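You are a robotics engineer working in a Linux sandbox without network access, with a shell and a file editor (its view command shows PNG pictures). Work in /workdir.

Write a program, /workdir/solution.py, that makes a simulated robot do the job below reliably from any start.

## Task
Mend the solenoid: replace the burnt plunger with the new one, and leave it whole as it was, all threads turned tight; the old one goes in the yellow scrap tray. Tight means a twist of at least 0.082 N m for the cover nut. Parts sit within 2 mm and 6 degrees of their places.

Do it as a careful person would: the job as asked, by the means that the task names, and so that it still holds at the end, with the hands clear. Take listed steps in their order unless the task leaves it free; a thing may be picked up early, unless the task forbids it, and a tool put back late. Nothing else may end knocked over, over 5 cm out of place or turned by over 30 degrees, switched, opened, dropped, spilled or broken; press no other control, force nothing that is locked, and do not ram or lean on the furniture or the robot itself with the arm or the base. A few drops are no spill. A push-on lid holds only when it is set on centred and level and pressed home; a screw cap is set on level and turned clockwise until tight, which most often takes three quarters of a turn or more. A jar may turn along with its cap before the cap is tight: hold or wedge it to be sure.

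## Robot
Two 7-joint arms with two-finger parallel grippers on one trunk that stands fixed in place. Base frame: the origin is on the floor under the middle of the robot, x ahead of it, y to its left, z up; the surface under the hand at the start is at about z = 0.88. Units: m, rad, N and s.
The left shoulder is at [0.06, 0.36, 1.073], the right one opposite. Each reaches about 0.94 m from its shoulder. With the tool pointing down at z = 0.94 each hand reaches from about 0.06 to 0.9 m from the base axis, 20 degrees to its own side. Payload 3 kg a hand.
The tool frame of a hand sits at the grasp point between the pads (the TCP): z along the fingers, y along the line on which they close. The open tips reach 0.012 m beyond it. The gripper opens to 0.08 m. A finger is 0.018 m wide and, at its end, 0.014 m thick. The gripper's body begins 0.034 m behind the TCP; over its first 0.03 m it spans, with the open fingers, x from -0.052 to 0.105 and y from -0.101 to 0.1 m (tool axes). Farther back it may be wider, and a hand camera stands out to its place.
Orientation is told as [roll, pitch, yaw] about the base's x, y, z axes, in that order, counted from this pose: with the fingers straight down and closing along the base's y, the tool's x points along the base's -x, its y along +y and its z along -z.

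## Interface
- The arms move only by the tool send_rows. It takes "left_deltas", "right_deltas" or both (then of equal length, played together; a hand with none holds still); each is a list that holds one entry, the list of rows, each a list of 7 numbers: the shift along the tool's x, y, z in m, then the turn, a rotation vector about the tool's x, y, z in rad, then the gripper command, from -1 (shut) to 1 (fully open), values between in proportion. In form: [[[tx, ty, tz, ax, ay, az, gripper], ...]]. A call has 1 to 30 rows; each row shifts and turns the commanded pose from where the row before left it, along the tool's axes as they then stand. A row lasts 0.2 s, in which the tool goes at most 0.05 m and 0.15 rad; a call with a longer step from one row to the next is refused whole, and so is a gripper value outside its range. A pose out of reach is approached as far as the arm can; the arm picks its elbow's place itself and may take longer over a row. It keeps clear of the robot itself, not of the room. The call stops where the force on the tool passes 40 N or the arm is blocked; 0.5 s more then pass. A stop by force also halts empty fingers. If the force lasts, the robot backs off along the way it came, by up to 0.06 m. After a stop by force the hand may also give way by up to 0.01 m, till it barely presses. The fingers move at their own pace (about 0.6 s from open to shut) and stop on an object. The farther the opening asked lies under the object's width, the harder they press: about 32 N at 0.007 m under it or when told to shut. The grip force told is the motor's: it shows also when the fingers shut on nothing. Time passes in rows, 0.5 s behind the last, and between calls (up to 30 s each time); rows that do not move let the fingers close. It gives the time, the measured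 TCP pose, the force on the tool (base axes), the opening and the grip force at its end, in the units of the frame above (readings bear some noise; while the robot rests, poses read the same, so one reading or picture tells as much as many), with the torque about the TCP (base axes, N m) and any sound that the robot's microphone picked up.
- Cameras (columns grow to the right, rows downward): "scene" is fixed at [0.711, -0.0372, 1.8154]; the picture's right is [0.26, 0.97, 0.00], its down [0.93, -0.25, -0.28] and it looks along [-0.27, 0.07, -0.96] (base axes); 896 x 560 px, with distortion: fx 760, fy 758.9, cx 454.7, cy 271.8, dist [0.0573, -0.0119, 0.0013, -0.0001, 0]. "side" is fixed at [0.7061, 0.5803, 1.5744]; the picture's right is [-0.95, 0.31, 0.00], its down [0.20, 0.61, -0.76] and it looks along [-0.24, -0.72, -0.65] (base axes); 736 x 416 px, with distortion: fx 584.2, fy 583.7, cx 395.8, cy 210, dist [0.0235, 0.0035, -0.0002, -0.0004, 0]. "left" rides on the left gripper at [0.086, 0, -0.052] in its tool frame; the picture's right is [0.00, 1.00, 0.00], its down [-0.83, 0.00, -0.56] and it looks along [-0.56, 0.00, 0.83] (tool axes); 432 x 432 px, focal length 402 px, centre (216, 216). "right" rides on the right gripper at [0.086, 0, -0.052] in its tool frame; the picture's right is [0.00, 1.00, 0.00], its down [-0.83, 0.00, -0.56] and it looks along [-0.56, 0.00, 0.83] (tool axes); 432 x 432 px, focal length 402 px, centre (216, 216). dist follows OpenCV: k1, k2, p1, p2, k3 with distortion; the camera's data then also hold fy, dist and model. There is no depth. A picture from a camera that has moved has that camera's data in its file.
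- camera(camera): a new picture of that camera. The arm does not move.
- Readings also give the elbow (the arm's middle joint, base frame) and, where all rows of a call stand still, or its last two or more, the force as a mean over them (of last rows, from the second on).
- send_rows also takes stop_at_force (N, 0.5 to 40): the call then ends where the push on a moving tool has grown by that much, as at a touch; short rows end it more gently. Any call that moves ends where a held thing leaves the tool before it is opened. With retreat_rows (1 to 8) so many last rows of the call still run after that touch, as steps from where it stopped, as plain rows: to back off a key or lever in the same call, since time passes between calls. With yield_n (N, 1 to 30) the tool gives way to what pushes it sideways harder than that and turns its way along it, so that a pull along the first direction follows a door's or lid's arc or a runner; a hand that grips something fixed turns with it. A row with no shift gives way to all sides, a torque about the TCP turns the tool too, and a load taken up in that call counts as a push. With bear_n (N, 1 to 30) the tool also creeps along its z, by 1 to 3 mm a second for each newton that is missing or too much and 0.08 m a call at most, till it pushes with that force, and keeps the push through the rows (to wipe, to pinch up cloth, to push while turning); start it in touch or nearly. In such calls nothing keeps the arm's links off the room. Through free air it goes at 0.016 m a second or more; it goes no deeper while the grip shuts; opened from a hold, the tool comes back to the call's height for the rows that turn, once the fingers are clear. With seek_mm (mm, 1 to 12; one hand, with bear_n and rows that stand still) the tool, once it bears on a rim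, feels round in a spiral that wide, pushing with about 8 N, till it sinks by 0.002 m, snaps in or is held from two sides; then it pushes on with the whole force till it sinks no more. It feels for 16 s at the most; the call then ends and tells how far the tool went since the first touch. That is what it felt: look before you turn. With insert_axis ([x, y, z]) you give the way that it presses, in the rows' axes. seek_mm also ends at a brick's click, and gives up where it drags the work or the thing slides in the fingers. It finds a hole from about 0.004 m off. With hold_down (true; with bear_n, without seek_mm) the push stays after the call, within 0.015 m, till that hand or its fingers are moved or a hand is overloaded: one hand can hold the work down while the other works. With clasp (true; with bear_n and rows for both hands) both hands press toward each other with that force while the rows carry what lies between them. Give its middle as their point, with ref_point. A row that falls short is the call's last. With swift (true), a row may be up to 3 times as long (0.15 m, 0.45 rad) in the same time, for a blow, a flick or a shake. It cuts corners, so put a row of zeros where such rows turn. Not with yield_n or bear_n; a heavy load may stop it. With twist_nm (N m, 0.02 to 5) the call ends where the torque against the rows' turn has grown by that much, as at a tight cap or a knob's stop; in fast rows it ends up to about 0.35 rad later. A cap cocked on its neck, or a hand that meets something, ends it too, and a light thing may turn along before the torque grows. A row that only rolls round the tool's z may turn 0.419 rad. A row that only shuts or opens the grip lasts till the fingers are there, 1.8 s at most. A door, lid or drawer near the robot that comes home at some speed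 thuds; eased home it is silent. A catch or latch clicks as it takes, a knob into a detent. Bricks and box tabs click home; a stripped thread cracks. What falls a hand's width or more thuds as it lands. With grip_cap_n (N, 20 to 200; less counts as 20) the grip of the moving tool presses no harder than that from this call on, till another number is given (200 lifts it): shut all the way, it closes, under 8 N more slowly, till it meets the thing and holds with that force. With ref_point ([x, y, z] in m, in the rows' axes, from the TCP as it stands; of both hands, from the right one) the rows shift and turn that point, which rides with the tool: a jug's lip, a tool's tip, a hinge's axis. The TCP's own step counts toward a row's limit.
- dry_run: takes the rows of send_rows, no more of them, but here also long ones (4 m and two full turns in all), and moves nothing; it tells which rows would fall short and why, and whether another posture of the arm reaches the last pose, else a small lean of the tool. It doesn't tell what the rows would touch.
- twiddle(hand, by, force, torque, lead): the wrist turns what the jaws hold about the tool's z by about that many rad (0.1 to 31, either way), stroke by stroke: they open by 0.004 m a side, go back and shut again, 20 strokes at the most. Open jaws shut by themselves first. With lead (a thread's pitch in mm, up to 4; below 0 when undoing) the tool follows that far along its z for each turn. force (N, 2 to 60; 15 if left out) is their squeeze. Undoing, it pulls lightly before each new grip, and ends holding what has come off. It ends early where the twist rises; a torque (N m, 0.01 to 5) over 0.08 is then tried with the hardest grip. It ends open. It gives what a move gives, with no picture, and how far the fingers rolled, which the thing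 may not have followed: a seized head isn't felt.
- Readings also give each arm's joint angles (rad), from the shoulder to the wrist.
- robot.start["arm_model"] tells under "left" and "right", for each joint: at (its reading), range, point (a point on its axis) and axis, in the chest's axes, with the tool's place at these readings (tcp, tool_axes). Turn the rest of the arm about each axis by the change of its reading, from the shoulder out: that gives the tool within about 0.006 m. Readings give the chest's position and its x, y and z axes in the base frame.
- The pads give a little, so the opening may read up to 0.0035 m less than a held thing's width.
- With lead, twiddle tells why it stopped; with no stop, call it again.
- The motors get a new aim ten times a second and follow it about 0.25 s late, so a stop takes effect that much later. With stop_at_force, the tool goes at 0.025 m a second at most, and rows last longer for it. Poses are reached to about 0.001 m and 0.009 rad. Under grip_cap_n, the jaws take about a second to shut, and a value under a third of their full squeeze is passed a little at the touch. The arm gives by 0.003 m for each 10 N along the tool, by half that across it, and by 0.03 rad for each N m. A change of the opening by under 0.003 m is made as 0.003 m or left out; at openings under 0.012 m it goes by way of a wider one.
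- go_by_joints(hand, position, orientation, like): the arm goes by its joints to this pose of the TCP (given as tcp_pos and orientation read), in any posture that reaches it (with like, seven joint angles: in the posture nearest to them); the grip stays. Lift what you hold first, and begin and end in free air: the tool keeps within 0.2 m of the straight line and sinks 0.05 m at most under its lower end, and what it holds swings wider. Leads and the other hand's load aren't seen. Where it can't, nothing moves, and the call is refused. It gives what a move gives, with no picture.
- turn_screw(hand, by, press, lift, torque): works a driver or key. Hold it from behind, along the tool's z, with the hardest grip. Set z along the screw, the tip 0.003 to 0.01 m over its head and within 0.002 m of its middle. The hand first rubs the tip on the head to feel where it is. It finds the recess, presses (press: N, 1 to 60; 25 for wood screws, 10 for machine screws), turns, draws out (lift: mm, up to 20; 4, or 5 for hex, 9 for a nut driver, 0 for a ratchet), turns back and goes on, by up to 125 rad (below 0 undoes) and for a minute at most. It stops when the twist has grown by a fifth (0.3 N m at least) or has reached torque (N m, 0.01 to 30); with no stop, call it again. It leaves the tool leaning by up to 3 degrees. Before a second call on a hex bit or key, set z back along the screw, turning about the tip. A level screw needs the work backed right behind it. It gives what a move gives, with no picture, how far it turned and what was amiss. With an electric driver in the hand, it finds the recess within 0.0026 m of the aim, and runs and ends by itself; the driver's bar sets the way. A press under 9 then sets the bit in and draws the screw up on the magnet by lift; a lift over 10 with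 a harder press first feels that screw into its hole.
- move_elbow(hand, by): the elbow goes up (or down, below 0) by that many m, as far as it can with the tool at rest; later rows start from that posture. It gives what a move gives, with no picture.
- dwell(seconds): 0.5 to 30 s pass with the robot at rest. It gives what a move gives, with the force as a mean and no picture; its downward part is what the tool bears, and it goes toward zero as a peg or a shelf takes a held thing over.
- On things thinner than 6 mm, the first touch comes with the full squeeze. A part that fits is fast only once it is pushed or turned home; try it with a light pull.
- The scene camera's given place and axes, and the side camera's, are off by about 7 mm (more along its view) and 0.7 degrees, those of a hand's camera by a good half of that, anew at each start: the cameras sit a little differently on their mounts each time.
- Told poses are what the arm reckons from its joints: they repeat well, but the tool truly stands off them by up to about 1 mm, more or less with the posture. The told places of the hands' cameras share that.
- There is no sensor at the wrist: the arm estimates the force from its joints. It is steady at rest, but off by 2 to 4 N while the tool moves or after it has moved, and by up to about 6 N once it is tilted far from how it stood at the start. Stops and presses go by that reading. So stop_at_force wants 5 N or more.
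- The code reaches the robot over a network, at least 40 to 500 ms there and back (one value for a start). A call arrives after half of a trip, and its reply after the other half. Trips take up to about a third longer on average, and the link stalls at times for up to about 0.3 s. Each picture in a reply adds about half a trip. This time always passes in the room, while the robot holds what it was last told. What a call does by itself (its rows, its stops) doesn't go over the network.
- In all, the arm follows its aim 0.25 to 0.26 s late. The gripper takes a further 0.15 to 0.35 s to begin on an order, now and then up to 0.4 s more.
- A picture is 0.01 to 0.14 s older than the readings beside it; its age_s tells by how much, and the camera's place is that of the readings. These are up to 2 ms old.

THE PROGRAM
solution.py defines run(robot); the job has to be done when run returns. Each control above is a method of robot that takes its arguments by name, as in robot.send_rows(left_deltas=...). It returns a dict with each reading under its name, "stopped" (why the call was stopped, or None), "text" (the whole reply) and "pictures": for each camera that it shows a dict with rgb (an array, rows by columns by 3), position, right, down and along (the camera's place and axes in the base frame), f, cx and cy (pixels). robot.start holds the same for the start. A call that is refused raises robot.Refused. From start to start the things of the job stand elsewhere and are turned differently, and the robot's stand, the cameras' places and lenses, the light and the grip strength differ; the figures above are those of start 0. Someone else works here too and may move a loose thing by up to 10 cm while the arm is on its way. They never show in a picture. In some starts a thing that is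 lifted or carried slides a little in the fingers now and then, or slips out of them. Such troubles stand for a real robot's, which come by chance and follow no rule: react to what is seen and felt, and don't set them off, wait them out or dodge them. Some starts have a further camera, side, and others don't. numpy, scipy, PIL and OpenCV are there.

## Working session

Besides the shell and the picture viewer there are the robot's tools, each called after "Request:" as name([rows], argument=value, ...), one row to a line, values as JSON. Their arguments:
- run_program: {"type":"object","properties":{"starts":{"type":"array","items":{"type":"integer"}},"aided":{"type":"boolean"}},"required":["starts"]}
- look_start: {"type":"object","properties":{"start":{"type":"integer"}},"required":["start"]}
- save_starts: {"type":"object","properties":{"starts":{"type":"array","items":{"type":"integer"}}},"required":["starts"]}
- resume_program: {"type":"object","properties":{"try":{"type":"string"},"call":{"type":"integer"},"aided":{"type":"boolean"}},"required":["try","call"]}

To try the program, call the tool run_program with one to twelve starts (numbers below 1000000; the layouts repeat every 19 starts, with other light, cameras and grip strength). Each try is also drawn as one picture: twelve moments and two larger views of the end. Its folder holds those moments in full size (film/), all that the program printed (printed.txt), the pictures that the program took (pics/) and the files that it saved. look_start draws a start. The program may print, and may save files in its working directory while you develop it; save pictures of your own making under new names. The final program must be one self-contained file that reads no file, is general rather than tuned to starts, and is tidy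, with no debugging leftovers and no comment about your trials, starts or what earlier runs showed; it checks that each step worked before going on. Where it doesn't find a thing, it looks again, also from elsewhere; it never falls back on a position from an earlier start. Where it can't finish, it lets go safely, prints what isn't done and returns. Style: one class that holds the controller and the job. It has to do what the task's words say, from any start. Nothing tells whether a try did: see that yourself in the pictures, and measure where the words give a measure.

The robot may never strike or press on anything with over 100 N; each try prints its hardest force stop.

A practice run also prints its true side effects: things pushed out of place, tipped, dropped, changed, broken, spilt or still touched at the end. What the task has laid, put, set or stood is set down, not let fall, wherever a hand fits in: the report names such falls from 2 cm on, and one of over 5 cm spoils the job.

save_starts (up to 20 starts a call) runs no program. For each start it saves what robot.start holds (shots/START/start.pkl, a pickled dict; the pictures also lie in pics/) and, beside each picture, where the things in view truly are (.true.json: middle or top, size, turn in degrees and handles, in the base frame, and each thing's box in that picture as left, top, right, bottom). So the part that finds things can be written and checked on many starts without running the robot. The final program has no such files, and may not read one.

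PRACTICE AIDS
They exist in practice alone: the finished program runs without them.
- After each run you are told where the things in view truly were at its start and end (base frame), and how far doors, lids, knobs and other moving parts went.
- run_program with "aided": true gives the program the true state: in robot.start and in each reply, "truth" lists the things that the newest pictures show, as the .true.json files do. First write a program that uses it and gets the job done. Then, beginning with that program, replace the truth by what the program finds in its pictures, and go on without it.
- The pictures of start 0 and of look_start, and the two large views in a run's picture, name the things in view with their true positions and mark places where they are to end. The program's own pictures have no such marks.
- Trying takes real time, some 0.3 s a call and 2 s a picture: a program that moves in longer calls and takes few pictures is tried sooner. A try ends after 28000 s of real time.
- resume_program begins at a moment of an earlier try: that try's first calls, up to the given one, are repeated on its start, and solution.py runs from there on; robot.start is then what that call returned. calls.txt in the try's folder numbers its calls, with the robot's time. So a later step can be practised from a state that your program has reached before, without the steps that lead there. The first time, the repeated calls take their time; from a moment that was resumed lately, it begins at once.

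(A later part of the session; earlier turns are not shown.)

```bash
cd /workdir; cat src/c_vision.py
```

```text
# ---------------------------------------------------------------- pictures

# hue, hue tolerance, least saturation, and a mix of R, G, B that is zero on any grey
COLOURS = {'blue': (220, 20, 0.45, (-1, 0, 1)), 'gold': (48, 12, 0.35, (0.5, 0.5, -1)),
           'red': (356, 14, 0.5, (1, -0.5, -0.5)), 'orange': (23, 10, 0.45, (1, 0, -1)),
           'yellow': (52, 10, 0.65, (0.5, 0.5, -1))}


def camera_pose(picture):
    axes = np.c_[picture['right'], picture['down'], picture['along']]
    return frame(picture['position'], Rotation.from_matrix(axes).as_matrix())


def make_view(picture, camera, tool=None, gap=0.0):
    """A picture made ready for measuring: no distortion, greys balanced, with the camera's pose."""
    f, cx, cy, rgb = picture['f'], picture['cx'] - 0.5, picture['cy'] - 0.5, picture['rgb']
    if picture.get('dist') is not None:
        lens = np.array([[f, 0, cx], [0, picture.get('fy', f), cy], [0, 0, 1]])
        rgb = cv2.undistort(rgb, lens, np.float64(picture['dist']), None, np.array([[f, 0, cx], [0, f, cy], [0, 0, 1]]))
    image = np.float32(rgb)
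    some = image[::4, ::4].reshape(-1, 3)
    greys = some[(some.min(1) > 30) & (some.max(1) < 235) & (some.min(1) > 0.7 * some.max(1))]
    if len(greys) > 200:
        image /= np.median(greys / greys.mean(1, keepdims=True), 0)
    image = cv2.GaussianBlur(image, (0, 0), 0.7)
    return Record(image=image, grey=image.mean(2), hsv=cv2.split(cv2.cvtColor(image / 255, cv2.COLOR_RGB2HSV)), maps={},
                  f=f, centre=np.array([cx, cy]), size=np.array(rgb.shape[1::-1]), camera=camera, tool=tool, gap=gap)


def colour_maps(view, colour):
    """How surely each pixel has this colour, and how strongly."""
    if colour not in view.maps:
        hue, tolerance, saturation, mix = COLOURS[colour]
        h, s, v = view.hsv
        sure = (np.clip((tolerance - np.abs(wrap(h - hue, 360))) / 4 + 0.5, 0, 1)
                * np.clip((s - saturation) / 0.15 + 0.5, 0, 1) * np.clip((v - 0.08) / 0.06, 0, 1))
        view.maps[colour] = np.float32(sure), view.image @ np.float32(mix)
    return view.maps[colour]


def project(view, points):
    local = inward(view.camera, points)
    return view.f * local[..., :2] / np.maximum(local[..., 2:], 1e-3) + view.centre


def unproject(view, pixels, z):
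    ray = at_height((pixels - view.centre) / view.f, 1.0) @ view.camera.R.T
    return view.camera.t + ray * (z - view.camera.t[2]) / np.minimum(ray[..., 2:], -1e-3)


def inside(view, pixels, margin=5):
    return ((pixels > margin) & (pixels < view.size - 1 - margin)).all(-1)


def sample(image, pixels):
    grid = np.float32(pixels).reshape(len(pixels), -1, 2)
    values = cv2.remap(image, grid, None, cv2.INTER_LINEAR, borderMode=cv2.BORDER_REPLICATE)
    return values.reshape(pixels.shape[:-1])


def finger_hulls(view):
    if view.tool is None:
        return []
    outline = ((-1, 13), (15.5, 13), (-1, -30), (20, -8), (40, -30))
    return [outward(view.tool, np.array([[x * MM, side * (view.gap / 2 + y * MM), z * MM]
                                         for x in (-9.5, 9.5) for y, z in outline])) for side in (-1, 1)]


def paint(view, hulls, canvas, value):
    for hull in hulls:
        cv2.fillConvexPoly(canvas, cv2.convexHull(np.int32(np.clip(project(view, hull), -9e3, 9e3))), value)
    return canvas


def image_normals(view, points, tangents, normals):
    pixels = project(view, points)
    along = project(view, points + 1e-4 * tangents) - pixels
    across = along[:, ::-1] * [1, -1] / (np.linalg.norm(along, axis=1, keepdims=True) + 1e-9)
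    side = ((project(view, points + 1e-4 * normals) - pixels) * across).sum(1, keepdims=True)
    return pixels, across * np.sign(side)


def silhouette(solid, eye):
    """Points of a prism's outline as seen from eye, with their tangents and outward normals."""
    near, far = solid.z[::-1] if eye[2] > np.mean(solid.z) else solid.z
    points, tangents, normals = [], [], []
    for number, loop in enumerate(solid.loops):
        tangent = at_height(np.roll(loop, -1, 0) - np.roll(loop, 1, 0), 0.0)
        tangent /= np.linalg.norm(tangent, axis=1, keepdims=True)
        normal = np.cross(tangent, UP)
        facing = ((eye[:2] - loop) * normal[:, :2]).sum(1) > 0
        points.append(at_height(loop, np.where(facing, far, near)))
        tangents.append(tangent)
        normals.append(normal)
        heights = np.arange(solid.z[0] + MM, solid.z[1] - MM, 1.2 * MM)
        for i in np.flatnonzero(facing != np.roll(facing, 1)) if number == 0 else []:
            points.append(at_height(np.tile(loop[i], (len(heights), 1)), heights))
            tangents.append(np.tile(UP, (len(heights), 1)))
            normals.append(np.tile(normal[i], (len(heights), 1)))
    return np.vstack(points), np.vstack(tangents), np.vstack(normals)


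def model_edges(view, model, pose, hidden=()):
    """The model's visible colour edges, by colour: their points, pixels and normals (pointing off the colour)."""
    eye = inward(pose, view.camera.t)
    model = sorted(model, key=lambda s: (s.z[0] * np.sign(eye[2]), -apart(s.loops[0].mean(0), eye)))
    ids = np.zeros(view.grey.shape, np.uint8)
    for number, solid in enumerate(model, 1):
        low, high = ([np.int32(16 * np.clip(project(view, outward(pose, at_height(loop, z))), -2e3, 2e3))
                      for loop in solid.loops] for z in solid.z)
        for a, b in zip(low, high):
            for wall in np.stack([a, np.roll(a, 1, 0), np.roll(b, 1, 0), b], 1):
                cv2.fillConvexPoly(ids, wall, number, cv2.LINE_8, 4)
        cv2.fillPoly(ids, high if eye[2] > solid.z[0] else low, number, cv2.LINE_8, 4)
    paint(view, [*hidden, *finger_hulls(view)], ids, 255)
    colours = np.array(['none'] + [solid.colour for solid in model] + ['none'] * (255 - len(model)))
    groups = {}
    for number, solid in enumerate(model, 1):
        if not solid.measured:
            continue
        points, tangents, normals = silhouette(solid, eye)
        pixels, across = image_normals(view, outward(pose, points), tangents @ pose.R.T, normals @ pose.R.T)
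        own, near, far = (ids[tuple(np.clip(np.int32(pixels + step * across + 0.5), 0, view.size - 1).T[::-1])]
                          for step in (-1.5, 1.7, 3.5))
        free = inside(view, pixels) & (own == number) & (near < number) & (far < number)
        for colour in COLOURS:
            if colour == solid.colour:
                keep, sign = free & (colours[near] != colour) & (colours[far] != colour), 1
            else:
                keep, sign = free & (colours[near] == colour) & (colours[far] == colour) & (solid.colour == 'steel'), -1
            if keep.any():
                groups.setdefault(colour, []).append(np.c_[points, pixels, sign * across][keep])
    return {colour: np.split(np.vstack(rows), [3, 5], axis=1) for colour, rows in groups.items()}


def strongest_step(slope, weight, offsets):
    """Per row, the offset of the peak of slope that weight favours, and whether there is one."""
    rows, last = np.arange(len(slope)), slope.shape[1] - 2
    best = np.clip((slope * weight).argmax(1), 1, last)
    found = (slope * weight)[rows, best] > 4
    for _ in range(2):
        best = np.clip(best + (slope[rows, best + 1] > slope[rows, best]) - (slope[rows, best - 1] > slope[rows, best]), 1, last)
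    a, b, c = (slope[rows, best + step] for step in (-1, 0, 1))
    return offsets[best] + 0.25 * np.clip((a - c) / np.minimum(a - 2 * b + c, -1e-6), -1, 1), found & (b >= a) & (b >= c)


def match_edges(view, edges, reach):
    """Seeks each model edge within reach pixels; gives the points, pixels and normals of those found."""
    offsets = np.arange(-reach - 2, reach + 2.1, 0.5)
    rows = [np.zeros((0, 7))]
    for colour, (points, pixels, normals) in edges.items():
        sure, strength = (sample(m, pixels[:, None] + offsets[:, None] * normals[:, None]) for m in colour_maps(view, colour))
        weight = sure[:, :-8] * (1.15 - sure[:, 8:]) * np.exp(-0.5 * (offsets[4:-4] / (reach + 1)) ** 2)
        shift, found = strongest_step(strength[:, 2:-6] - strength[:, 6:-2], weight, offsets[4:-4])
        rows.append(np.c_[points, pixels + shift[:, None] * normals, normals][found])
    return np.split(np.vstack(rows), [3, 5], axis=1)


def misfit(view, pose, matches):
    points, pixels, normals = matches
    return ((pixels - project(view, outward(pose, points))) * normals).sum(1)


def refine(view, model, guess, slack, reaches=(6, 3, 2, 2), hidden=(), start=None):
    """Fits the model's edges to the picture. slack is how far the pose may stray from guess (x, y, z, then turns).

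    The pose comes back with its quality, the share of the visible edge points that lie on an edge in the picture.
    """
    pose, stiffness = start or guess, 1 / np.square(slack)
    for reach in reaches:
        edges = model_edges(view, model, pose, hidden)
        matches = points, _, normals = match_edges(view, edges, reach)
        for _ in range(3):
            world = outward(pose, points)
            local = inward(view.camera, world)
            slope = (view.f / local[:, 2:] * np.c_[normals, -(normals * local[:, :2]).sum(1) / local[:, 2]]) @ view.camera.R.T
            jacobian = np.c_[slope, np.cross(world - pose.t, slope)]
            error = misfit(view, pose, matches)
            weighted = jacobian.T / (1 + (error / (0.35 * reach)) ** 2) ** 2
            strayed = np.r_[pose.t - guess.t, rotation_vector(pose.R @ guess.R.T)]
            step = np.linalg.solve(weighted @ jacobian + np.diag(stiffness), weighted @ error - stiffness * strayed)
            pose = frame(pose.t + step[:3], rotation(step[3:]) @ pose.R)
    visible = sum(len(group[0]) for group in edges.values())
    tolerance = np.maximum(1.2, 0.35 * MM * view.f / inward(view.camera, outward(pose, matches[0]))[:, 2])
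    pose.quality = (np.abs(misfit(view, pose, matches)) < tolerance).sum() / max(visible, 40)
    pose.matches = matches
    return pose
```

```bash
cd /workdir; cat src/d_find.py
```

```text
# ---------------------------------------------------------------- finding things

GOOD_FIT = 0.55


def standing_slack(kind, height=0.002):
    return np.array([0.01, 0.01, height, 1e-3, 1e-3, 0.2 if kind.period else 1e-3])


def line_up(view, kind, guess, hidden=(), reach=36):
    """Turns and shifts the model over the picture until its outline runs along the part's colour, then fits it."""
    shifts = np.dstack(np.meshgrid(*[np.arange(-reach, reach + 1, 2.0)] * 2)).reshape(-1, 1, 2)
    best, start = 0.0, None
    for yaw in np.arange(0, kind.period, np.pi / 21) if kind.period else [0.0]:
        pose = frame(guess.t, guess.R @ rotation(yaw * UP))
        score, count = np.zeros(len(shifts)), 0
        for colour, (_, pixels, normals) in model_edges(view, kind.model, pose, hidden).items():
            sure, pixels, normals = colour_maps(view, colour)[0], pixels[::2], normals[::2]
            score += (sample(sure, pixels + shifts - 2.5 * normals) - sample(sure, pixels + shifts + 2.5 * normals)).sum(1)
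            count += len(pixels)
        if score.max() / max(count, 20) > best:
            best, middle = score.max() / max(count, 20), outward(pose, kind.centre * UP)
            moved = unproject(view, project(view, middle) + shifts[score.argmax(), 0], middle[2])
            start = frame(pose.t + moved - middle, pose.R)
    return start and refine(view, kind.model, start, standing_slack(kind), hidden=hidden)


def colour_places(view, kind, table):
    """Where on the table there are patches of the part's colour and of about its size, the likeliest first."""
    mask = cv2.morphologyEx(np.uint8(colour_maps(view, kind.colour)[0] > 0.5), cv2.MORPH_CLOSE, np.ones((3, 3)))
    _, _, stats, centres = cv2.connectedComponentsWithStats(mask)
    points = unproject(view, centres[1:], table + kind.centre)
    area = stats[1:, cv2.CC_STAT_AREA] * (inward(view.camera, points)[:, 2] / view.f) ** 2
    share = area / max(cv2.contourArea(np.float32(solid.loops[0])) for solid in kind.model if solid.colour == kind.colour)
    return [at_height(points[i], table) for i in np.argsort(np.abs(np.log(share / 0.8)))[:6]
            if 0.1 < share[i] < 6 and stats[i + 1, cv2.CC_STAT_AREA] > 60]


def find_part(view, kind, table, hidden=()):
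    """The poses in which such a part may stand on the table, the best fit first."""
    fits = [line_up(view, kind, frame(place), hidden) for place in colour_places(view, kind, table)]
    return sorted((fit for fit in fits if fit), key=lambda fit: -fit.quality)


def track(view, kind, pose, hidden=()):
    """The part's pose if it stands about where it did, with its yaw counted on from the old one."""
    fit = refine(view, kind.model, pose, standing_slack(kind), (10, 6, 3, 2), hidden)
    if fit.quality < GOOD_FIT:
        fit = line_up(view, kind, pose, hidden)
    return counted_on(fit, pose, kind) if fit and fit.quality >= GOOD_FIT else None


def counted_on(fit, old, kind):
    turn = yaw_of(old) - yaw_of(fit)
    pose = upright(fit.t, yaw_of(old) - (wrap(turn, kind.period) if kind.period else 0.0))
    pose.quality = fit.quality
    return pose


def hull(kind, pose):
    return outward(pose, np.vstack([at_height(solid.loops[0], z) for solid in kind.model for z in solid.z]))


def middle_of(kind, pose):
    return outward(pose, kind.height / 2 * UP)


NUT_CELL = 0.2 * MM


def plane_patch(view, pose, half, cell):
    """The log brightness of a square of the pose's xy plane; rows run along its x."""
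    marks = np.arange(-round(half / cell), round(half / cell) + 1) * cell
    pixels = project(view, outward(pose, at_height(np.dstack(np.meshgrid(marks, marks, indexing='ij')), 0.0)))
    return np.float32(np.log(sample(view.grey, pixels) + 15)), marks, pixels


def nut_pattern(cell):
    """A nut's end face, with the camera toward the last rows: a dark hole, a light ring and a gleaming chamfer."""
    marks = np.arange(-round(7 * MM / cell), round(7 * MM / cell) + 1) * cell / MM
    x, y = np.meshgrid(marks, marks, indexing='ij')
    r = np.hypot(x, y) + 1e-6
    pattern = np.select([r < 3.25, r < 5.0, r < 6.2], [-1.0, 0.45, 0.2 + 0.7 * np.maximum(x / r, 0)], 0.0)
    return cv2.GaussianBlur(np.float32(pattern), (0, 0), max(0.3 * MM / cell, 0.5))


def facing_camera(view, point):
    return upright(point, bearing(view.camera.t - point))


def nut_near(view, top, reach):
    """The middle of the upper face of a standing nut within reach of top, and how well it fits the pattern."""
    plane, pattern = facing_camera(view, top), nut_pattern(NUT_CELL)
    patch, marks, _ = plane_patch(view, plane, reach + 7 * MM, NUT_CELL)
    score = cv2.matchTemplate(patch, pattern, cv2.TM_CCOEFF_NORMED)
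    peak = np.array(np.unravel_index(score.argmax(), score.shape)) + len(pattern) // 2
    return outward(plane, at_height(marks[peak], 0.0)), score.max()


def nut_yaw(view, top):
    """The direction of a corner of a standing nut, from its six sides and the edges between them."""
    def contrast(points, tangents, normals):
        pixels, across = image_normals(view, points, tangents, normals)
        return np.log((sample(view.grey, (pixels + across)[None]) + 15) / (sample(view.grey, (pixels - across)[None]) + 15)).mean()

    def score(yaw):
        toward, total, steps = bearing(view.camera.t - top), 0.0, np.linspace(-1, 1, 7)[:, None]
        for corner in yaw + np.arange(6) * TURN / 6:
            out, side = at_height(heading(corner), 0.0), at_height(heading(corner + TURN / 12), 0.0)
            if np.cos(corner - toward) > -0.45:
                total += abs(contrast(top + 6.85 * MM * out + (3 * steps - 5.5) * MM * UP, UP, at_height(heading(toward + np.pi / 2), 0.0))) ** 0.5
            if np.cos(corner + TURN / 12 - toward) < 0:
                total += abs(contrast(top + (6 * side + 2.6 * steps * np.cross(UP, side) - 0.4 * UP) * MM, np.cross(UP, side), side)) ** 0.5
        return total

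    return max(np.arange(0, TURN / 6, TURN / 144), key=score)


# ---------------------------------------------------------------- things that have fallen or been moved

GOOD_EDGES, GOOD_OVERLAP = 0.2, 0.75
STEP_UP = 4.5 * MM      # the solenoid's base plate and the tray's floor are about this high


def changed_places(before, after, cells, bare, known):
    """The middles of the patches of bare table that differ between two like views, apart from the hulls of known things."""
    shades, shown = [], bare
    for view in (before, after):
        pixels = project(view, cells)
        shades.append(sample(cv2.GaussianBlur(np.log(view.image[..., 2] + 20), (0, 0), 1), pixels))
        unhidden = cv2.erode(paint(view, known + finger_hulls(view), np.ones_like(view.grey), 0), np.ones((11, 11)))
        shown = shown & inside(view, pixels, 8) & (sample(unhidden, pixels) > 0.5)
    if not shown.any():
        return []
    change = shades[1] - shades[0]
    change = cv2.GaussianBlur(np.abs(change - np.median(change[shown])) * shown, (0, 0), 1.5)
    count, labels = cv2.connectedComponents(cv2.dilate(np.uint8(change > 0.13), np.ones((3, 3))))
    return [np.average(cells[labels == label], 0, change[labels == label] ** 2) for label in range(1, count)]


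def wires(kind):
    """Points on the model's edges, their tangents, the normals of the two faces that meet there, and which are sharp."""
    rows = []
    for solid in kind.model:
        for hole, loop in enumerate(solid.loops):
            along = at_height(np.roll(loop, -1, 0) - loop, 0.0)
            along /= np.linalg.norm(along, axis=1, keepdims=True)
            side, up = np.cross(along, UP), np.tile(UP, (len(loop), 1))
            for z, end in zip(solid.z, (-up, up)):
                rows.append(np.c_[at_height((loop + np.roll(loop, -1, 0)) / 2, z), along, end, end / 2 if hole else side])
            for z in [] if hole else np.arange(solid.z[0] + 0.6 * MM, solid.z[1], 1.4 * MM):
                rows.append(np.c_[at_height(loop, z), up, side, np.roll(side, 1, 0)])
    points, tangents, first, second = np.split(np.vstack(rows), 4, axis=1)
    return points, tangents, first, second, (first * second).sum(1) < 0.7


def edge_scores(view, edges, pose, shifts, blur):
    """How well the picture's edges run along the model's, for each shift of the pose."""
    points, tangents, first, second, sharp = edges
    front = [((inward(pose, view.camera.t) - points) * normals).sum(1) > 0 for normals in (first, second)]
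    shown = np.where(sharp, front[0] | front[1], front[0] != front[1])
    points, tangents = outward(pose, points[shown]), tangents[shown] @ pose.R.T
    pixels, across = image_normals(view, points, tangents, np.cross(tangents, points - view.camera.t))
    middle = points.mean(0)
    if blur not in view.maps:
        shade = cv2.GaussianBlur(np.log(view.image[..., 2] + 15), (0, 0), blur * view.f / np.linalg.norm(middle - view.camera.t))
        view.maps[blur] = np.float32(np.gradient(shade))
    spots = pixels + (project(view, middle + shifts) - project(view, middle))[:, None]
    down, right = (sample(slope, spots) for slope in view.maps[blur])
    steep, along = np.abs(right * across[:, 0] + down * across[:, 1]), np.abs(right * across[:, 1] - down * across[:, 0])
    return ((steep - along) / (steep + along + 0.01)).mean(1)


def tilted(centre, height, tilt, way, yaw=0.0):
    """A pose whose axis leans the way given and passes through centre at this height."""
    axes = rotation((way + np.pi / 2) * UP) @ rotation([tilt, 0, 0]) @ rotation(yaw * UP)
    return frame(centre - height * axes[:, 2], axes)


def polish(score, kind, pose, steps):
    """Nudges and tilts the pose, in ever finer steps, for as long as score(pose, step) rises; that is its quality."""
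    for step in steps:
        best, before = score(pose, step), -np.inf
        while best > before + 1e-4:
            before = best
            for nudge in np.r_[np.eye(6), -np.eye(6)] * step:
                axes = pose.R @ rotation(nudge[3:] / kind.radius)
                trial = frame(middle_of(kind, pose) + nudge[:3] - axes[:, 2] * kind.height / 2, axes)
                pose, best = max((pose, best), (trial, score(trial, step)), key=lambda pair: pair[1])
    pose.quality = best
    return pose


def fit_by_edges(views, kind, place):
    """The pose near a place in which a nut or a plunger, standing or lying, fits the edges in all the views best."""
    edges, step = wires(kind), 1.3 * MM
    marks = np.arange(-0.028, 0.028, step)
    shifts = np.stack(np.meshgrid(marks, marks, [0.0, STEP_UP]), -1).reshape(-1, 3)

    def settle(poses):
        scores = np.mean([[edge_scores(view, edges, pose, shifts, step / 2) for pose in poses] for view in views], 0)
        turned, shifted = np.unravel_index(scores.argmax(), scores.shape)
        return polish(lambda pose, step: np.mean([edge_scores(view, edges, pose, np.zeros((1, 3)), step / 2) for view in views]),
                      kind, frame(poses[turned].t + shifts[shifted], poses[turned].R), (step, 0.6 * MM, 0.25 * MM))

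    standing = [upright(place, yaw) for yaw in np.arange(0, kind.period or 0.1, 0.2)]
    lying = [tilted(place + kind.lying * UP, kind.height / 2, kind.tilt, way) for way in np.arange(0, TURN, 0.2)]
    return max(settle(standing), settle(lying), key=lambda pose: pose.quality)


def stamp(view, kind, pose):
    """The pixels that the part covers: the end faces of its prisms and the round cores between them."""
    canvas = np.zeros(view.grey.shape, np.uint8)
    for solid in kind.model:
        core = apart(solid.loops[0], (0, 0)).min() * circle(1.0)
        paint(view, [outward(pose, np.vstack([at_height(core, z) for z in solid.z]))], canvas, 1)
        for z in solid.z:
            cv2.fillPoly(canvas, [np.int32(16 * project(view, outward(pose, at_height(solid.loops[0], z))))], 1, cv2.LINE_8, 4)
    return canvas > 0


def fit_by_colour(views, kind, place, hidden):
    """The pose near a place, at any tilt, in which a part of one colour covers that colour in all the views best."""
    marks = np.arange(-0.04, 0.041, 0.003)
    grid = place + np.stack(np.meshgrid(marks, marks, marks / 2 + 0.015), -1)
    masks = [colour_maps(view, kind.colour)[0] for view in views]
    votes = [sample(cv2.GaussianBlur(mask, (0, 0), kind.radius / MM), project(view, grid)) for view, mask in zip(views, masks)]
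    centre = grid.reshape(-1, 3)[np.prod(votes, 0).argmax()]
    others = [paint(view, hidden + finger_hulls(view), 1 - mask, 0) for view, mask in zip(views, masks)]
    around = centre + np.vstack([at_height(1.4 * kind.radius * circle(1.0), z) for z in (-0.012, 0.012)])
    areas = [(mask * paint(view, [around], np.zeros_like(mask), 1)).sum() for view, mask in zip(views, masks)]

    def overlap(pose, _step=None):
        shares = []
        for view, mask, other, area in zip(views, masks, others, areas):
            covered = stamp(view, kind, pose)
            shares.append(mask[covered].sum() / (area + other[covered].sum() + 1))
        clearance = hull(kind, pose)[:, 2].min() - place[2]
        return np.mean(shares) - 20 * max(-clearance - MM, 0) - 3 * np.clip(clearance - MM, 0, 0.015)

    def settle(tilt):
        starts = [tilted(centre, kind.centre, tilt, way, yaw) for way in np.arange(0, TURN, 0.7 / max(np.sin(tilt), 0.01))
                  for yaw in np.arange(0, kind.period or 0.1, 0.35)]
        for start in starts:
            start.t[2] += max(place[2] - hull(kind, start)[:, 2].min(), 0.0)
        return polish(overlap, kind, max(starts, key=overlap), (4 * MM, 2 * MM, MM, 0.5 * MM))

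    return max(map(settle, np.linspace(0, np.pi, 9)), key=lambda fit: fit.quality)


def shows_orange(views, pose):
    """Whether the plunger in this pose has the new one's disc."""
    rim = outward(pose, at_height(circle(17) * MM, 38.4 * MM))
    return np.mean([sample(colour_maps(view, 'orange')[0], project(view, rim)[None]) for view in views]) > 0.2


# ---------------------------------------------------------------- the hand camera's mount

def finger_marks(gap):
    """Points on the fingers in tool axes, and the normals of their edges: pad against backing, and the tips."""
    seams = [[8.5, side * (gap / 2 / MM + 9.44), z, 0, side, 0] for side in (-1, 1) for z in np.linspace(-4, 8, 10)]
    tips = [[8.5, side * (gap / 2 / MM + y), 10.45, 0, 0, 1] for side in (-1, 1) for y in np.linspace(3, 12.5, 10)]
    marks = np.array(seams + tips)
    return marks[:, :3] * MM, marks[:, 3:]


def finger_slopes(view, mount, shifts, offsets):
    """For each shift of the mount and each finger mark, the steepness of the picture at these offsets across the edge."""
    points, normals = finger_marks(view.gap)
    held = Record(**{**vars(view), 'camera': mount})
    _, across = image_normals(held, points, np.cross(normals, [1, 0, 0]), normals)
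    pixels = project(held, points - shifts[:, None])
    spots = pixels[:, :, None] + offsets[:, None] * across[:, None]
    slope = sample(view.grey, spots + across[:, None]) - sample(view.grey, spots - across[:, None])
    return np.where(normals[:, 2:] > 0, np.abs(slope), slope) * inside(view, pixels)[..., None], pixels, across


def mount_by_fingers(views, mount):
    """Shifts the mount until the fingers appear where they are in all the pictures."""
    for span, count in ((0.012, 25), (0.0012, 13)):
        shifts = np.stack(np.meshgrid(*[np.linspace(-span, span, count)] * 3), -1).reshape(-1, 3)
        slopes = [finger_slopes(view, mount, shifts, np.arange(-1.0, 2) * (span > 0.005) * 1.5)[0].max(2) for view in views]
        mount = frame(mount.t + shifts[np.sqrt(np.clip(slopes, 0, 60)).sum((0, 2)).argmax()], mount.R)
    return mount


def mount_by_solenoid(views, fits, mount):
    """Adjusts the mount so that the fingers and the solenoid agree in all views; gives the mount and the solenoid."""
    fingers, offsets = [], np.arange(-3, 3.1, 0.5)
    for view in views:
        slope, pixels, across = finger_slopes(view, mount, np.zeros((1, 3)), offsets)
        shift, found = strongest_step(slope[0], 0.4, offsets)
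        fingers.append((finger_marks(view.gap)[0][found], (pixels[0] + shift[:, None] * across)[found], across[found]))

    def unpack(x):
        return compose(mount, frame(x[:3], rotation(x[3:6]))), upright(fits[0].t + x[6:9], yaw_of(fits[0]) + x[9])

    def errors(x):
        trial, solenoid = unpack(x)
        parts = [x[:3] / 0.003, x[3:6] / 0.006, x[10:] / (0.25 * MM)]
        for view, fit, marks, stray in zip(views, fits, fingers, x[10:].reshape(-1, 3)):
            seen = Record(**{**vars(view), 'camera': compose(view.tool, trial)})
            turned = upright(solenoid.t + stray, yaw_of(fit) + wrap(yaw_of(solenoid) - yaw_of(fit), TURN / 3))
            pixels = np.r_[misfit(seen, turned, fit.matches), misfit(seen, view.tool, marks) / 0.7]
            parts.append(pixels / (1 + (pixels / 1.5) ** 2) ** 0.25)
        return np.concatenate(parts)

    return unpack(least_squares(errors, np.zeros(10 + 3 * len(views)), x_scale=MM).x)


# ---------------------------------------------------------------- free room on the table

MAP_CELL = 2 * MM


def map_value(layer, corner, points):
    return sample(np.float32(layer), ((points[..., :2] - corner) / MAP_CELL)[..., ::-1])


def bare_table(views, cells):
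    """The cells that are grey and look alike from one view to the next, and for each view those it shows so."""
    grains, seen, grey = [], [], []
    for view in views:
        pixels = project(view, cells)
        shade = sample(cv2.GaussianBlur(np.log(view.grey + 10), (0, 0), 0.7), pixels)
        grains.append(shade - cv2.GaussianBlur(shade, (0, 0), 3))
        unhidden = cv2.erode(paint(view, finger_hulls(view), np.ones_like(view.grey), 0), np.ones((15, 15)))
        seen.append(inside(view, pixels, 8) & (sample(unhidden, pixels) > 0.5))
        grey.append(sample(view.hsv[1], pixels) < 0.22)
    votes, voters = np.zeros((2, len(views), *cells.shape[:2]), np.float32)
    for i in range(len(views)):
        for j in range(max(i - 3, 0), i):
            both, energy = (cv2.GaussianBlur(m, (0, 0), 4) for m in (2 * grains[i] * grains[j], grains[i] ** 2 + grains[j] ** 2))
            votes[[i, j]] += seen[i] & seen[j] & grey[i] & grey[j] & (both > 0.55 * energy)
            voters[[i, j]] += seen[i] & seen[j]
    bare = cv2.medianBlur(np.uint8(votes.sum(0) > 0.45 * voters.sum(0)), 5)
    bare = cv2.morphologyEx(bare, cv2.MORPH_OPEN, np.ones((9, 9))) > 0
    return bare, bare & (votes > 0)


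def map_table(views, table, centre, half=0.5):
    """For each cell, the bare room round it and the height above which some view looks through to bare table."""
    marks = np.arange(-half, half, MAP_CELL)
    cells = at_height(np.dstack(np.meshgrid(marks, marks, indexing='ij')) + centre[:2], table)
    corner = cells[0, 0, :2]
    bare, shown = bare_table(views, cells)
    # What lies between the robot and the table's near edge is open air.
    sector = np.int32((np.arctan2(cells[..., 1], cells[..., 0]) + np.pi) / 0.02)
    distance, edge = apart(cells, np.zeros(2)), np.full(sector.max() + 1, np.inf)
    np.minimum.at(edge, sector[bare], distance[bare])
    air = (distance < edge[sector] + 0.01) & np.isfinite(edge[sector])
    heights = np.full(bare.shape, 0.2, np.float32)
    for level in (0.115, 0.09, 0.045):
        for view, mask in zip(views, shown):
            eye = view.camera.t
            behind = eye + (cells - eye) * (eye[2] - table) / (eye[2] - table - level)
            heights[map_value(mask, corner, behind) > 0.5] = level
    heights[bare | air] = 0.0
    room = cv2.distanceTransform(np.pad(np.uint8(bare), 1), cv2.DIST_L2, 5)[1:-1, 1:-1] * MAP_CELL
    return Record(cells=cells, corner=corner, room=room, heights=cv2.medianBlur(heights, 5))
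```

```bash
cd /workdir; sed -n 1,450p src/e_job.py
```

```text
# ---------------------------------------------------------------- the robot

SHOULDER = np.array([0.06, 0.36, 0.0])      # the left one, from the chest
WRIST_REACH = 0.695
ROLL_MIDDLE, ROLL_SPAN = -0.8, 2.55         # the hand's yaws, counted from the way the arm points
PARKING = {'left': (0.40, 0.45, 1.25), 'right': (0.45, -0.40, 1.40)}
GRIPPER = np.array([[x, y, z] for x in np.arange(-0.06, 0.121, 0.01) for y in np.arange(-0.11, 0.111, 0.01)
                    for z in (-0.034, -0.08, -0.15) if (x < 0.055 or abs(y) < 0.045) and (z > -0.1 or np.hypot(x, y) < 0.07)])
FINGER = np.array([[x, y, z] for x in (-0.009, 0.009) for y, z in ((0.002, 0.01), (0.014, 0.01), (0.018, -0.008), (0.028, -0.02))])
WRIST = at_height(np.r_[circle(0.07), circle(0.035)], -0.06)
CRUISE, LOOKOUT = 0.16, 0.18    # heights of the TCP over the table: between places, and to look about
ABOVE_SEAL = 0.0915     # lowest height at which the fingers open without catching the seal
RIGHTING = 0.7          # the hand's lean as it takes a lying part that is to be stood up
LEANS = (-0.45, -0.3, -0.15, 0.0, 0.2, 0.45, RIGHTING, 0.85)
TOUCH = 6.0             # N
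SHUT = 0.0
STROKE = TURN / 6       # the dome leaves the fingers room for a sixth of a turn
THREAD_STROKES, PITCH = 36, 1 * MM
SNUG, TIGHT = 0.12, 0.19    # N m; well over the 0.082 that the nuts need
TRIES = 8
PROBES = [(0, 0), (1, 0), (-1, 0), (0.5, 0.9), (-0.5, -0.9), (0.5, -0.9), (-0.5, 0.9), (0, 0), (2, 0), (-2, 0),
          (1.5, 0.9), (-1.5, -0.9), (1.5, -0.9), (-1.5, 0.9), (0, 1.8), (0, -1.8)]


class Setback(Exception):
    """An attempt went wrong in a way that another may put right."""


class Failure(Exception):
    """A step can't be done."""


def rows_through(pose, goals, opening):
    rows = []
    for goal in goals:
        step = relative(pose, goal)
        shift, turn = np.round(step.t, 4), np.round(rotation_vector(step.R), 4)
        pose = compose(pose, frame(shift, rotation(turn)))
        rows.append(row(opening, shift, turn))
    return rows


def row(opening, shift=(0, 0, 0), turn=(0, 0, 0)):
    return [float(value) for value in (*shift, *turn, np.clip(opening / 0.04 - 1, -1, 1))]


def leaning_grasp(kind, pose, yaw, lean):
    """Where the TCP goes to take the part's handle with the lowest corner of the pads."""
    return outward(pose, kind.handle * UP) - tool_axes(yaw, lean) @ np.array([-7 * lean, 0, 6.5]) * MM


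def grasp_outcome(kind, pose, yaw, lean):
    """What comes of taking the part with the hand in this attitude.

    slant: its tilt in the fingers          skew: how far the fingers have to swing it round
    stands: whether it can be stood up      lean: the hand's lean for that, or else for laying it down as it was
    """
    axis = pose.R[:, 2] @ tool_axes(yaw, lean)
    slant = wrap(np.arctan2(axis[0], -axis[2]), np.pi if kind is NUT else TURN)
    righted = np.clip(slant, -0.29 - 7 * kind.handle, LEANS[-1])
    stands = abs(slant - righted) < kind.leeway and abs(axis[1]) < 0.4
    lean = righted if stands else lean
    return Record(slant=slant, skew=abs(axis[1]), stands=stands, lean=lean if abs(lean) > 0.05 else 0.0)


def thing(kind, fitted=False, stud=None):
    """What is known of one thing.

    pose: where it is, if it is loose and has been seen     fitted: whether it is in its place on the solenoid
    spot: the patch of table that is kept for it            yaw: that of the hand when it last handled it
    lost_at: where it was lost, until it is found           barred: attitudes in which the hand didn't get to it
    raised: how many strokes a nut is above its seat
    """
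    return Record(kind=kind, stud=stud, fitted=fitted, pose=None, spot=None, yaw=None, lost_at=None, barred=[], raised=0)


class SolenoidRepair:
    """Does the whole job with the left hand and its camera; the right hand keeps out of the way."""

    def __init__(self, robot):
        self.robot, self.readings = robot, robot.start
        self.shoulder = robot.start['chest position'] + SHOULDER
        self.mount = relative(self.tool(), camera_pose(robot.start['pictures']['left']))
        self.opening = self.readings['left_finger_gap']
        self.table = 0.88
        self.map = self.held = self.side = None
        self.solenoid, self.tray, self.new = thing(CLOSED), thing(TRAY), thing(NEW)
        self.cover, self.shield, self.burnt = thing(COVER, True), thing(SHIELD, True), thing(BURNT, True)
        self.nuts = [thing(NUT, True, stud) for stud in range(len(STUDS))]
        self.parts = [self.cover, self.shield, self.new, self.burnt, *self.nuts]
        self.blocked, self.surveyed = [], []

    # ------------------------------------------------------------ moving

    def tool(self, hand='left'):
        axes = Rotation.from_euler('xyz', self.readings[hand + '_orientation']).as_matrix() @ tool_axes(0.0)
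        return frame(self.readings[hand + '_tcp_pos'], axes)

    def azimuth(self, point):
        return bearing(point - self.shoulder)

    def attitude(self):
        """The hand's yaw, counted as far round as the wrist has rolled, and its lean."""
        tool = self.tool()
        rough = self.azimuth(tool.t) + self.readings['left_joint angles'][6]
        yaw = rough + wrap(bearing(tool.R[:, 1]) - np.pi / 2 - rough)
        return yaw, rotation_vector(tool_axes(yaw).T @ tool.R)[1]

    def wrist(self, position, yaw, lean):
        along = tool_axes(yaw, lean)[:, 2]
        arm = position - 0.21 * along - self.shoulder
        across = arm - (arm @ along) * along
        return self.shoulder + arm - 0.088 * across / np.linalg.norm(across)

    def reaches(self, position, yaw, lean=0.0, roll=0.0):
        """Whether the arm gets to this pose with so much roll to spare either way."""
        return (np.linalg.norm(self.wrist(position, yaw, lean) - self.shoulder) < WRIST_REACH
                and abs(yaw - self.azimuth(position) - ROLL_MIDDLE) + roll < ROLL_SPAN)

    def send(self, rows, **options):
        """Plays the rows; tells whether they ran to their end. Only a stop that was asked for is no setback."""
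        for first in range(0, len(rows), 30):
            self.readings = self.robot.send_rows(left_deltas=[rows[first:first + 30]], **options)
            stopped = self.readings['stopped']
            if self.held and (self.readings['left_finger_gap'] < self.held.kind.width - 3 * MM or 'left the tool' in (stopped or '')):
                self.note_slip()
            if stopped and not (options and 'as much as was asked' in stopped):
                raise Setback(stopped)
            if stopped:
                return False
        return True

    def note_slip(self):
        """A part that slips out over its place on the solenoid has most likely fallen back there."""
        item, self.held = self.held.item, None
        item.lost_at = at_height(self.tool().t, self.table)
        item.fitted = apart(item.lost_at, self.on_solenoid(0.0, item.stud)) < 0.01
        raise Setback(f'the {item.kind.name} slipped out of the fingers')

    def move(self, position, yaw, lean=0.0, step=0.04, **options):
        """Goes straight there. The way is reckoned from the measured pose, so each move mends the last one's error."""
        start = self.tool()
        here, there = np.r_[start.t, self.attitude()], np.r_[position, yaw, lean]
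        count = int(max(np.linalg.norm((there - here)[:3]) / step, np.linalg.norm((there - here)[3:]) / 0.13)) + 1
        goals = [frame(stage[:3], tool_axes(*stage[3:])) for stage in np.linspace(here, there, count + 1)[1:]]
        return self.send(rows_through(start, goals, self.opening), **options)

    def rise(self, height, step=0.02, **options):
        start = self.tool()
        heights = np.linspace(0, height, int(abs(height) / step) + 2)[1:]
        return self.send(rows_through(start, [frame(start.t + z * UP, start.R) for z in heights], self.opening), **options)

    def grip(self, opening):
        self.opening = opening
        self.send([row(opening)])

    def cruising_height(self):
        return self.table + max(CRUISE, 0.115 + np.linalg.norm(self.held.pose.t) if self.held else 0.0)

    def travel(self, position, yaw, lean=0.0, opening=None):
        """Goes over everything on the table to the position, or to cruising height above it."""
        height = self.cruising_height()
        if self.tool().t[2] < height - 0.01:
            self.rise(height - self.tool().t[2])
        self.opening = self.opening if opening is None else opening
        self.move(at_height(position, max(height, position[2])), yaw, lean)

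    def park(self):
        self.travel(np.array(PARKING['left']), 0.0)

    def park_right_hand(self):
        start = self.tool('right')
        goals = [frame(point, start.R) for point in np.linspace(start.t, PARKING['right'], 16)[1:]]
        self.readings = self.robot.send_rows(right_deltas=[rows_through(start, goals, self.readings['right_finger_gap'])])

    # ------------------------------------------------------------ choosing places and attitudes

    def obstacles(self, ignored):
        """The known things as upright cylinders with a margin: their middles, radii and heights."""
        found = [(self.solenoid.pose.t, radius, height) for radius, height in ((0.058, 0.058), (0.038, 0.083), (0.028, 0.099))]
        found += [(self.on_solenoid(0.0, stud), 0.013, 0.099) for stud in range(len(STUDS))]
        for item in self.parts:
            if item.pose and item is not ignored:
                middle, body = middle_of(item.kind, item.pose), hull(item.kind, item.pose)
                found.append((middle, apart(body, middle).max() + 0.008, body[:, 2].max() - self.table + 0.005))
        return found

    def crowding(self, position, yaw, lean=0.0, item=None):
        """How many points of the hand may dip into something at this pose, with the fingers round the item if one is given.

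        The map only bounds heights from above, so the known things count for more.
        """
        finger = FINGER + [0, (item.kind.width + 0.014 if item else self.opening) / 2, 0]
        points = outward(frame(position, tool_axes(yaw, lean)), np.r_[GRIPPER, finger, finger * [1, -1, 1]])
        points = np.r_[points, self.wrist(position, yaw, lean) + WRIST] - self.table * UP
        mapped = points[:, 2] < map_value(self.map.heights, self.map.corner, points[None])[0]
        known = [(points[:, 2] < height) & (apart(points, middle) < radius) for middle, radius, height in self.obstacles(item)]
        return mapped.sum() + 10 * (np.any(known, 0) | (points[:, 2] < 0)).sum()

    def attitudes(self, position, yaws, leans, swing=0.0):
        """Those of the yaws and leans that are within reach there and on the way down."""
        options = [(yaw + turns * TURN, lean) for yaw in wrap(np.array(yaws)) for turns in (-1, 0, 1) for lean in leans]
        return [(yaw, lean) for yaw, lean in options if self.reaches(position, yaw, lean, swing)
                and self.reaches(at_height(position, self.table + CRUISE), yaw, lean)]

    def choose_attitude(self, position, yaws, liked, leans=(0.0,), swing=0.0, item=None):
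        """The attitude that has most room, and else is nearest to upright and to the liked yaw."""
        def cost(option):
            yaw, lean = option
            crowding = max(self.crowding(position, yaw + side * swing, lean, item) for side in (-1, 1))
            return 0.3 * crowding + 30 * abs(lean) + abs(wrap(yaw - liked))

        options = self.attitudes(position, yaws, leans, swing)
        if not options:
            raise Failure('it is out of reach')
        return min(options, key=cost)

    def spot_is_free(self, item, spot, squeeze=0.85, risk=0):
        """Whether the item has room there, and the hand in each pose in which it will set it down and take it up."""
        others = [(self.solenoid.pose, 0.06), (self.tray.pose, 0.075)] + [(blocked, 0.04) for blocked in self.blocked]
        others += [(other.pose or other.spot, other.kind.room) for other in self.parts if other is not item]
        if any(apart(spot.t, pose.t) < squeeze * (item.kind.room + room) for pose, room in others if pose):
            return False
        hands = [(spot.t + item.kind.grip * UP, spot.yaw, 0.0)]
        if self.held:
            grasp = self.resting_grasp(spot.t, spot.yaw, self.held.lean)
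            hands.append((grasp, spot.yaw, self.held.lean))
            if not self.held.stands:
                way = spot.yaw + np.pi * (self.held.slant > 0 and item.kind is not NUT)
                hands.append((grasp, self.azimuth(grasp) + ROLL_MIDDLE + wrap(way - self.azimuth(grasp) - ROLL_MIDDLE), RIGHTING))
        return all(self.reaches(grasp, yaw, lean) and self.reaches(at_height(grasp, self.table + LOOKOUT), yaw, lean)
                   and self.crowding(grasp, yaw, lean, item) <= risk for grasp, yaw, lean in hands)

    def choose_spot(self, item):
        """Keeps a patch of bare table near the solenoid for the item, with a yaw at which the gripper fits there."""
        if item.spot and self.spot_is_free(item, item.spot):
            return
        cells, room = self.map.cells[::6, ::6].reshape(-1, 3), self.map.room[::6, ::6].ravel()
        cost = apart(cells, self.solenoid.pose.t) - 3 * np.minimum(room, 0.075)
        for squeeze, risk in ((1.0, 0), (0.85, 0), (0.7, 3), (0.7, 30)):
            usable = np.flatnonzero((room > squeeze * (item.kind.room + 0.015)) & (apart(cells, self.shoulder) > 0.36))
            for cell in cells[usable[np.argsort(cost[usable])]]:
                for turn in (0.0, -0.5, 0.5, -1.0, 1.0, -1.5, 1.5, -2.2, -2.9):
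                    item.spot = Record(t=cell, yaw=self.azimuth(cell) + turn)
                    if self.spot_is_free(item, item.spot, squeeze, risk):
                        return
        item.spot = None
        raise Failure(f'there is no room on the table for the {item.kind.name}')

    # ------------------------------------------------------------ looking

    def look(self):
        tool = self.tool()
        picture = self.robot.camera(camera='left')['pictures']['left']
        return make_view(picture, compose(tool, self.mount), tool, self.readings['left_finger_gap'])

    def look_at(self, point, distance, turn=0.0, lean=0.0, opening=None):
        """Looks at the point from this far, as nearly from the side asked for as the arm's reach allows."""
        for share in np.linspace(0, 1, 11):
            yaw = self.azimuth(point) + turn * (1 - share)
            tilt = lean - 0.6 * share
            axes = tool_axes(yaw, tilt)
            position = point - axes @ (self.mount.t + distance * self.mount.R[:, 2])
            if self.reaches(position, yaw, tilt):
                break
        position[2] = max(position[2], self.table + 0.112)
        self.travel(at_height(position, max(position[2], self.table + LOOKOUT)), yaw, tilt, opening)
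        if position[2] < self.table + LOOKOUT - 0.005 and not (self.map and self.crowding(position, yaw, tilt)):
            self.move(position, yaw, tilt)
        return self.look()

    def look_from_above(self):
        self.park()
        picture = self.robot.camera(camera='scene')['pictures']['scene']
        return make_view(picture, camera_pose(picture))

    def hidden(self):
        return [hull(self.held.kind, self.carried())] if self.held else []

    def see(self, item, view):
        """Updates the item's pose if the view shows it standing about where it was; tells whether it does."""
        if item.kind is NUT:
            top, quality = nut_near(view, item.pose.t + NUT.centre * UP, 0.008)
            fit = upright(top - NUT.centre * UP, nut_yaw(view, top)) if quality > 0.76 else None
            self.trace('see nut', quality, fit and (fit.t - item.pose.t) * 1e3)  # dev
        else:
            fit = track(view, item.kind, item.pose, self.hidden())
            if not fit and item is self.solenoid and self.cover.lost_at is not None:
                fit = track(view, CLOSED if item.kind is OPEN else OPEN, item.pose)
            self.trace('see', item.kind.name, fit and fit.quality, fit and (fit.t - item.pose.t) * 1e3)  # dev
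        item.pose = fit or item.pose
        return fit is not None

    def sightings(self, item, view):
        return [fit for fit in find_part(view, item.kind, self.table, self.hidden())
                if fit.quality > (GOOD_FIT if view.tool else 0.4) and apart(fit.t, self.shoulder) < 1.1]

    def look_over(self, point):
        return self.look_at(point, 0.38, 0.0, 0.3, None if self.held else 0.08)

    def lookouts(self, near):
        """Views ever farther afield: round a place, from the scene camera, then over all the table within reach."""
        for turn in (0.0, -1.5, 1.3) if near is not None else ():
            yield self.look_at(near, 0.3, turn, 0.3)
        yield self.look_from_above()
        for radius in (0.5, 0.72):
            for angle in np.arange(-1.0, 0.6, 0.17 / radius):
                yield self.look_over(at_height(self.shoulder[:2] + radius * heading(angle), self.table))

    def changes(self, item, near):
        """The places where the bare table differs from the survey and no known thing is, the nearest first."""
        known = [hull(other.kind, other.pose) for other in self.parts if other.pose and other is not item]
        known.append(outward(self.solenoid.pose, np.r_[at_height(circle(0.06), 0.0), at_height(circle(0.045), 0.095)]))
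        for point, before in sorted(self.surveyed, key=lambda entry: apart(entry[0], near)):
            places = changed_places(before, self.look_over(point), self.map.cells, self.map.room > 0.004, known)
            self.trace('changes', str(np.array(places)[..., :2]).replace('\n', ''))  # dev
            yield from sorted(places, key=lambda place: apart(place, near))

    def suspects(self, item, near):
        """The places where a lost part may have come to rest, the likeliest first."""
        near, centre = at_height(near, self.table), self.solenoid.pose.t
        ring = centre + at_height(0.055 * heading(np.arange(7) * TURN / 7), 0.0)
        for view in islice(self.lookouts(near), 3) if item.kind.colour else ():
            yield from (place for place in colour_places(view, item.kind, self.table) if apart(place, near) < 0.2)
        yield from [self.on_solenoid(0.08)] if apart(near, centre) < 0.05 else [near]
        yield from self.changes(item, near)
        yield from sorted(ring, key=lambda place: apart(place, near))
        yield from outward(self.tray.pose, np.array([[-0.022, 0, 0], [0.022, 0, 0]]))
        for view in islice(self.lookouts(near), 3, None) if item.kind.colour else ():
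            yield from (place for place in colour_places(view, item.kind, self.table) if apart(place, self.shoulder) < 0.9)

    def examine(self, item, place):
        """Looks at a place from three sides, past the solenoid; gives the item's pose if it is there."""
        def is_hidden(turn):
            return place[2] < self.table + 0.05 and apart(place[:2] - 0.05 * heading(self.azimuth(place) + turn), self.solenoid.pose.t) < 0.05

        kind, turns = item.kind, sorted((1.1, -0.1, -1.3, -2.3, -3.2, 1.7), key=is_hidden)[:3]
        views = [self.look_at(place, 0.2, turn) for turn in sorted(turns)]
        if kind.tilt:
            fit = fit_by_edges(views, kind, place)
            good = fit.quality > GOOD_EDGES and (kind is NUT or shows_orange(views, fit) == (kind is NEW))
        else:
            fit = fit_by_colour(views, kind, place, [hull(OPEN, self.solenoid.pose)])
            good = fit.quality > GOOD_OVERLAP
        self.trace('examine', place, middle_of(kind, fit) * 1e3, tilt_of(fit), fit.quality, good)  # dev
        if tilt_of(fit) < (0.3 if kind.tilt else 0.07) and fit.t[2] < self.table + 0.003:
            fit = upright(at_height(middle_of(kind, fit), self.table), yaw_of(fit))
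        twins = [other.pose for other in self.parts if other.pose and other is not item and other.kind is kind]
        return fit if good and all(apart(fit.t, pose.t) > 0.009 for pose in twins) else None

    def finds(self, item, near):
        """Sightings of a thing that has to stand, or else what a close look shows at each place where it may be."""
        if not item.kind.portable:
            for view in self.lookouts(near):
                yield from self.sightings(item, view)
            return
        tried = []
        for place in self.suspects(item, self.solenoid.pose.t if near is None else near):
            if all(np.linalg.norm(place - other) > 0.018 for other in tried):
                tried.append(place)
                yield self.examine(item, place)

    def search(self, item):
        """Finds an item that isn't where it was last seen."""
        self.trace('SEARCH', item.kind.name)  # dev
        before = item.pose
        if item.kind.portable:
            item.pose, item.lost_at = None, middle_of(item.kind, before) if before else item.lost_at
        fit = next(filter(None, self.finds(item, item.pose.t if item.pose else item.lost_at)), None)
        if not fit:
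            raise Failure(f'the {item.kind.name} is nowhere to be seen')
        item.pose, item.lost_at = counted_on(fit, before, item.kind) if item is self.solenoid and before else fit, None

    def approach(self, item, plan, opening=None):
        """Goes above the item until it is seen at rest. plan gives the hand's position, yaw and lean from its pose."""
        for _ in range(2 * TRIES):
            before = item.pose
            self.travel(*plan(before), opening)
            if not self.see(item, self.look()):
                self.search(item)
                if item.kind.portable and not self.is_handy(item):
                    raise Setback(f'the {item.kind.name} has been moved')
            elif apart(item.pose.t, before.t) < 0.008:
                return plan(item.pose)
        raise Failure(f'the {item.kind.name} is not seen twice in one place')

    # ------------------------------------------------------------ getting ready

    def prepare(self):
        self.park_right_hand()
        view = self.look_from_above()
        for item in (self.solenoid, self.tray, self.new):
            item.pose = next(iter(self.sightings(item, view)), None)
        for item in (self.solenoid, self.tray):
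            if not item.pose:
                self.search(item)
        self.attempt(self.calibrate)
        self.survey()
        self.set_aside(self.new)
        for item in (self.cover, self.shield, *self.nuts):
            self.choose_spot(item)

    def calibrate(self):
        """Finds how the camera truly sits on the hand, and the table's height, from views round the solenoid."""
        views = []
        for distance, turn, lean, opening in ((0.26, 0.0, 0.0, 0.052), (0.2, 0.0, -0.3, 0.019), (0.15, 1.4, 0.0, 0.052),
                                              (0.15, 0.0, 0.0, 0.019), (0.15, -1.5, 0.0, 0.052), (0.15, -3.0, 0.0, 0.019)):
            self.grip(opening)
            views.append(self.look_at(self.solenoid.pose.t + 0.08 * UP, distance, turn, lean))
            if len(views) == 2:
                self.mount = mount_by_fingers(views, self.mount)
                views[1].camera = compose(views[1].tool, self.mount)
            if len(views) <= 2:
                seen = self.sightings(self.solenoid, views[-1])
                self.solenoid.pose = seen[0] if seen else self.solenoid.pose
        for _ in range(2):
            for view in views:
                view.camera = compose(view.tool, self.mount)
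            fits = [line_up(view, CLOSED, self.solenoid.pose) for view in views]
            self.trace('calib', [fit and round(fit.quality, 2) for fit in fits])  # dev
            if not all(fit and fit.quality > GOOD_FIT and apart(fit.t, fits[0].t) < 0.006 for fit in fits):
                self.search(self.solenoid)
                raise Setback('the views of the solenoid disagree')
            self.mount, self.solenoid.pose = mount_by_solenoid(views, fits, self.mount)
        self.table = self.solenoid.pose.t[2]
        self.trace('table', self.table, 'mount', self.mount.t * 1e3)  # dev

    def survey(self):
        """Maps the table on a zigzag from the tray to well past the solenoid."""
        self.grip(0.08)
        known = [(item, radius, height) for item, radius, height
                 in ((self.solenoid, 0.065, 0.0), (self.tray, 0.07, 0.03), (self.new, 0.035, 0.0)) if item.pose]
        angles = [self.azimuth(item.pose.t) for item, _, _ in known]
        radius = np.clip(apart(self.solenoid.pose.t, self.shoulder) + 0.03, 0.55, 0.66)
        sweep = np.arange(min(angles) - 0.1, max(angles[0] + 0.65, max(angles) + 0.1, 0.4), 0.07 / radius)
        points = [at_height(self.shoulder[:2] + (radius + 0.035 * (-1) ** number) * heading(angle), self.table)
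                  for number, angle in enumerate(sweep)]
        self.surveyed = [(point, self.look_over(point)) for point in points]
        self.map = map_table([view for _, view in self.surveyed], self.table, np.mean(points, 0))
        for item, radius, height in known:
            item.pose.t[2] = self.table
            self.map.heights[apart(self.map.cells, item.pose.t) < radius] = height

    # ------------------------------------------------------------ handling parts

    def attempt(self, action, *arguments):
        """Tries an action until it works. Each one takes up from whatever state the parts are in."""
        for number in range(TRIES):
            try:
```

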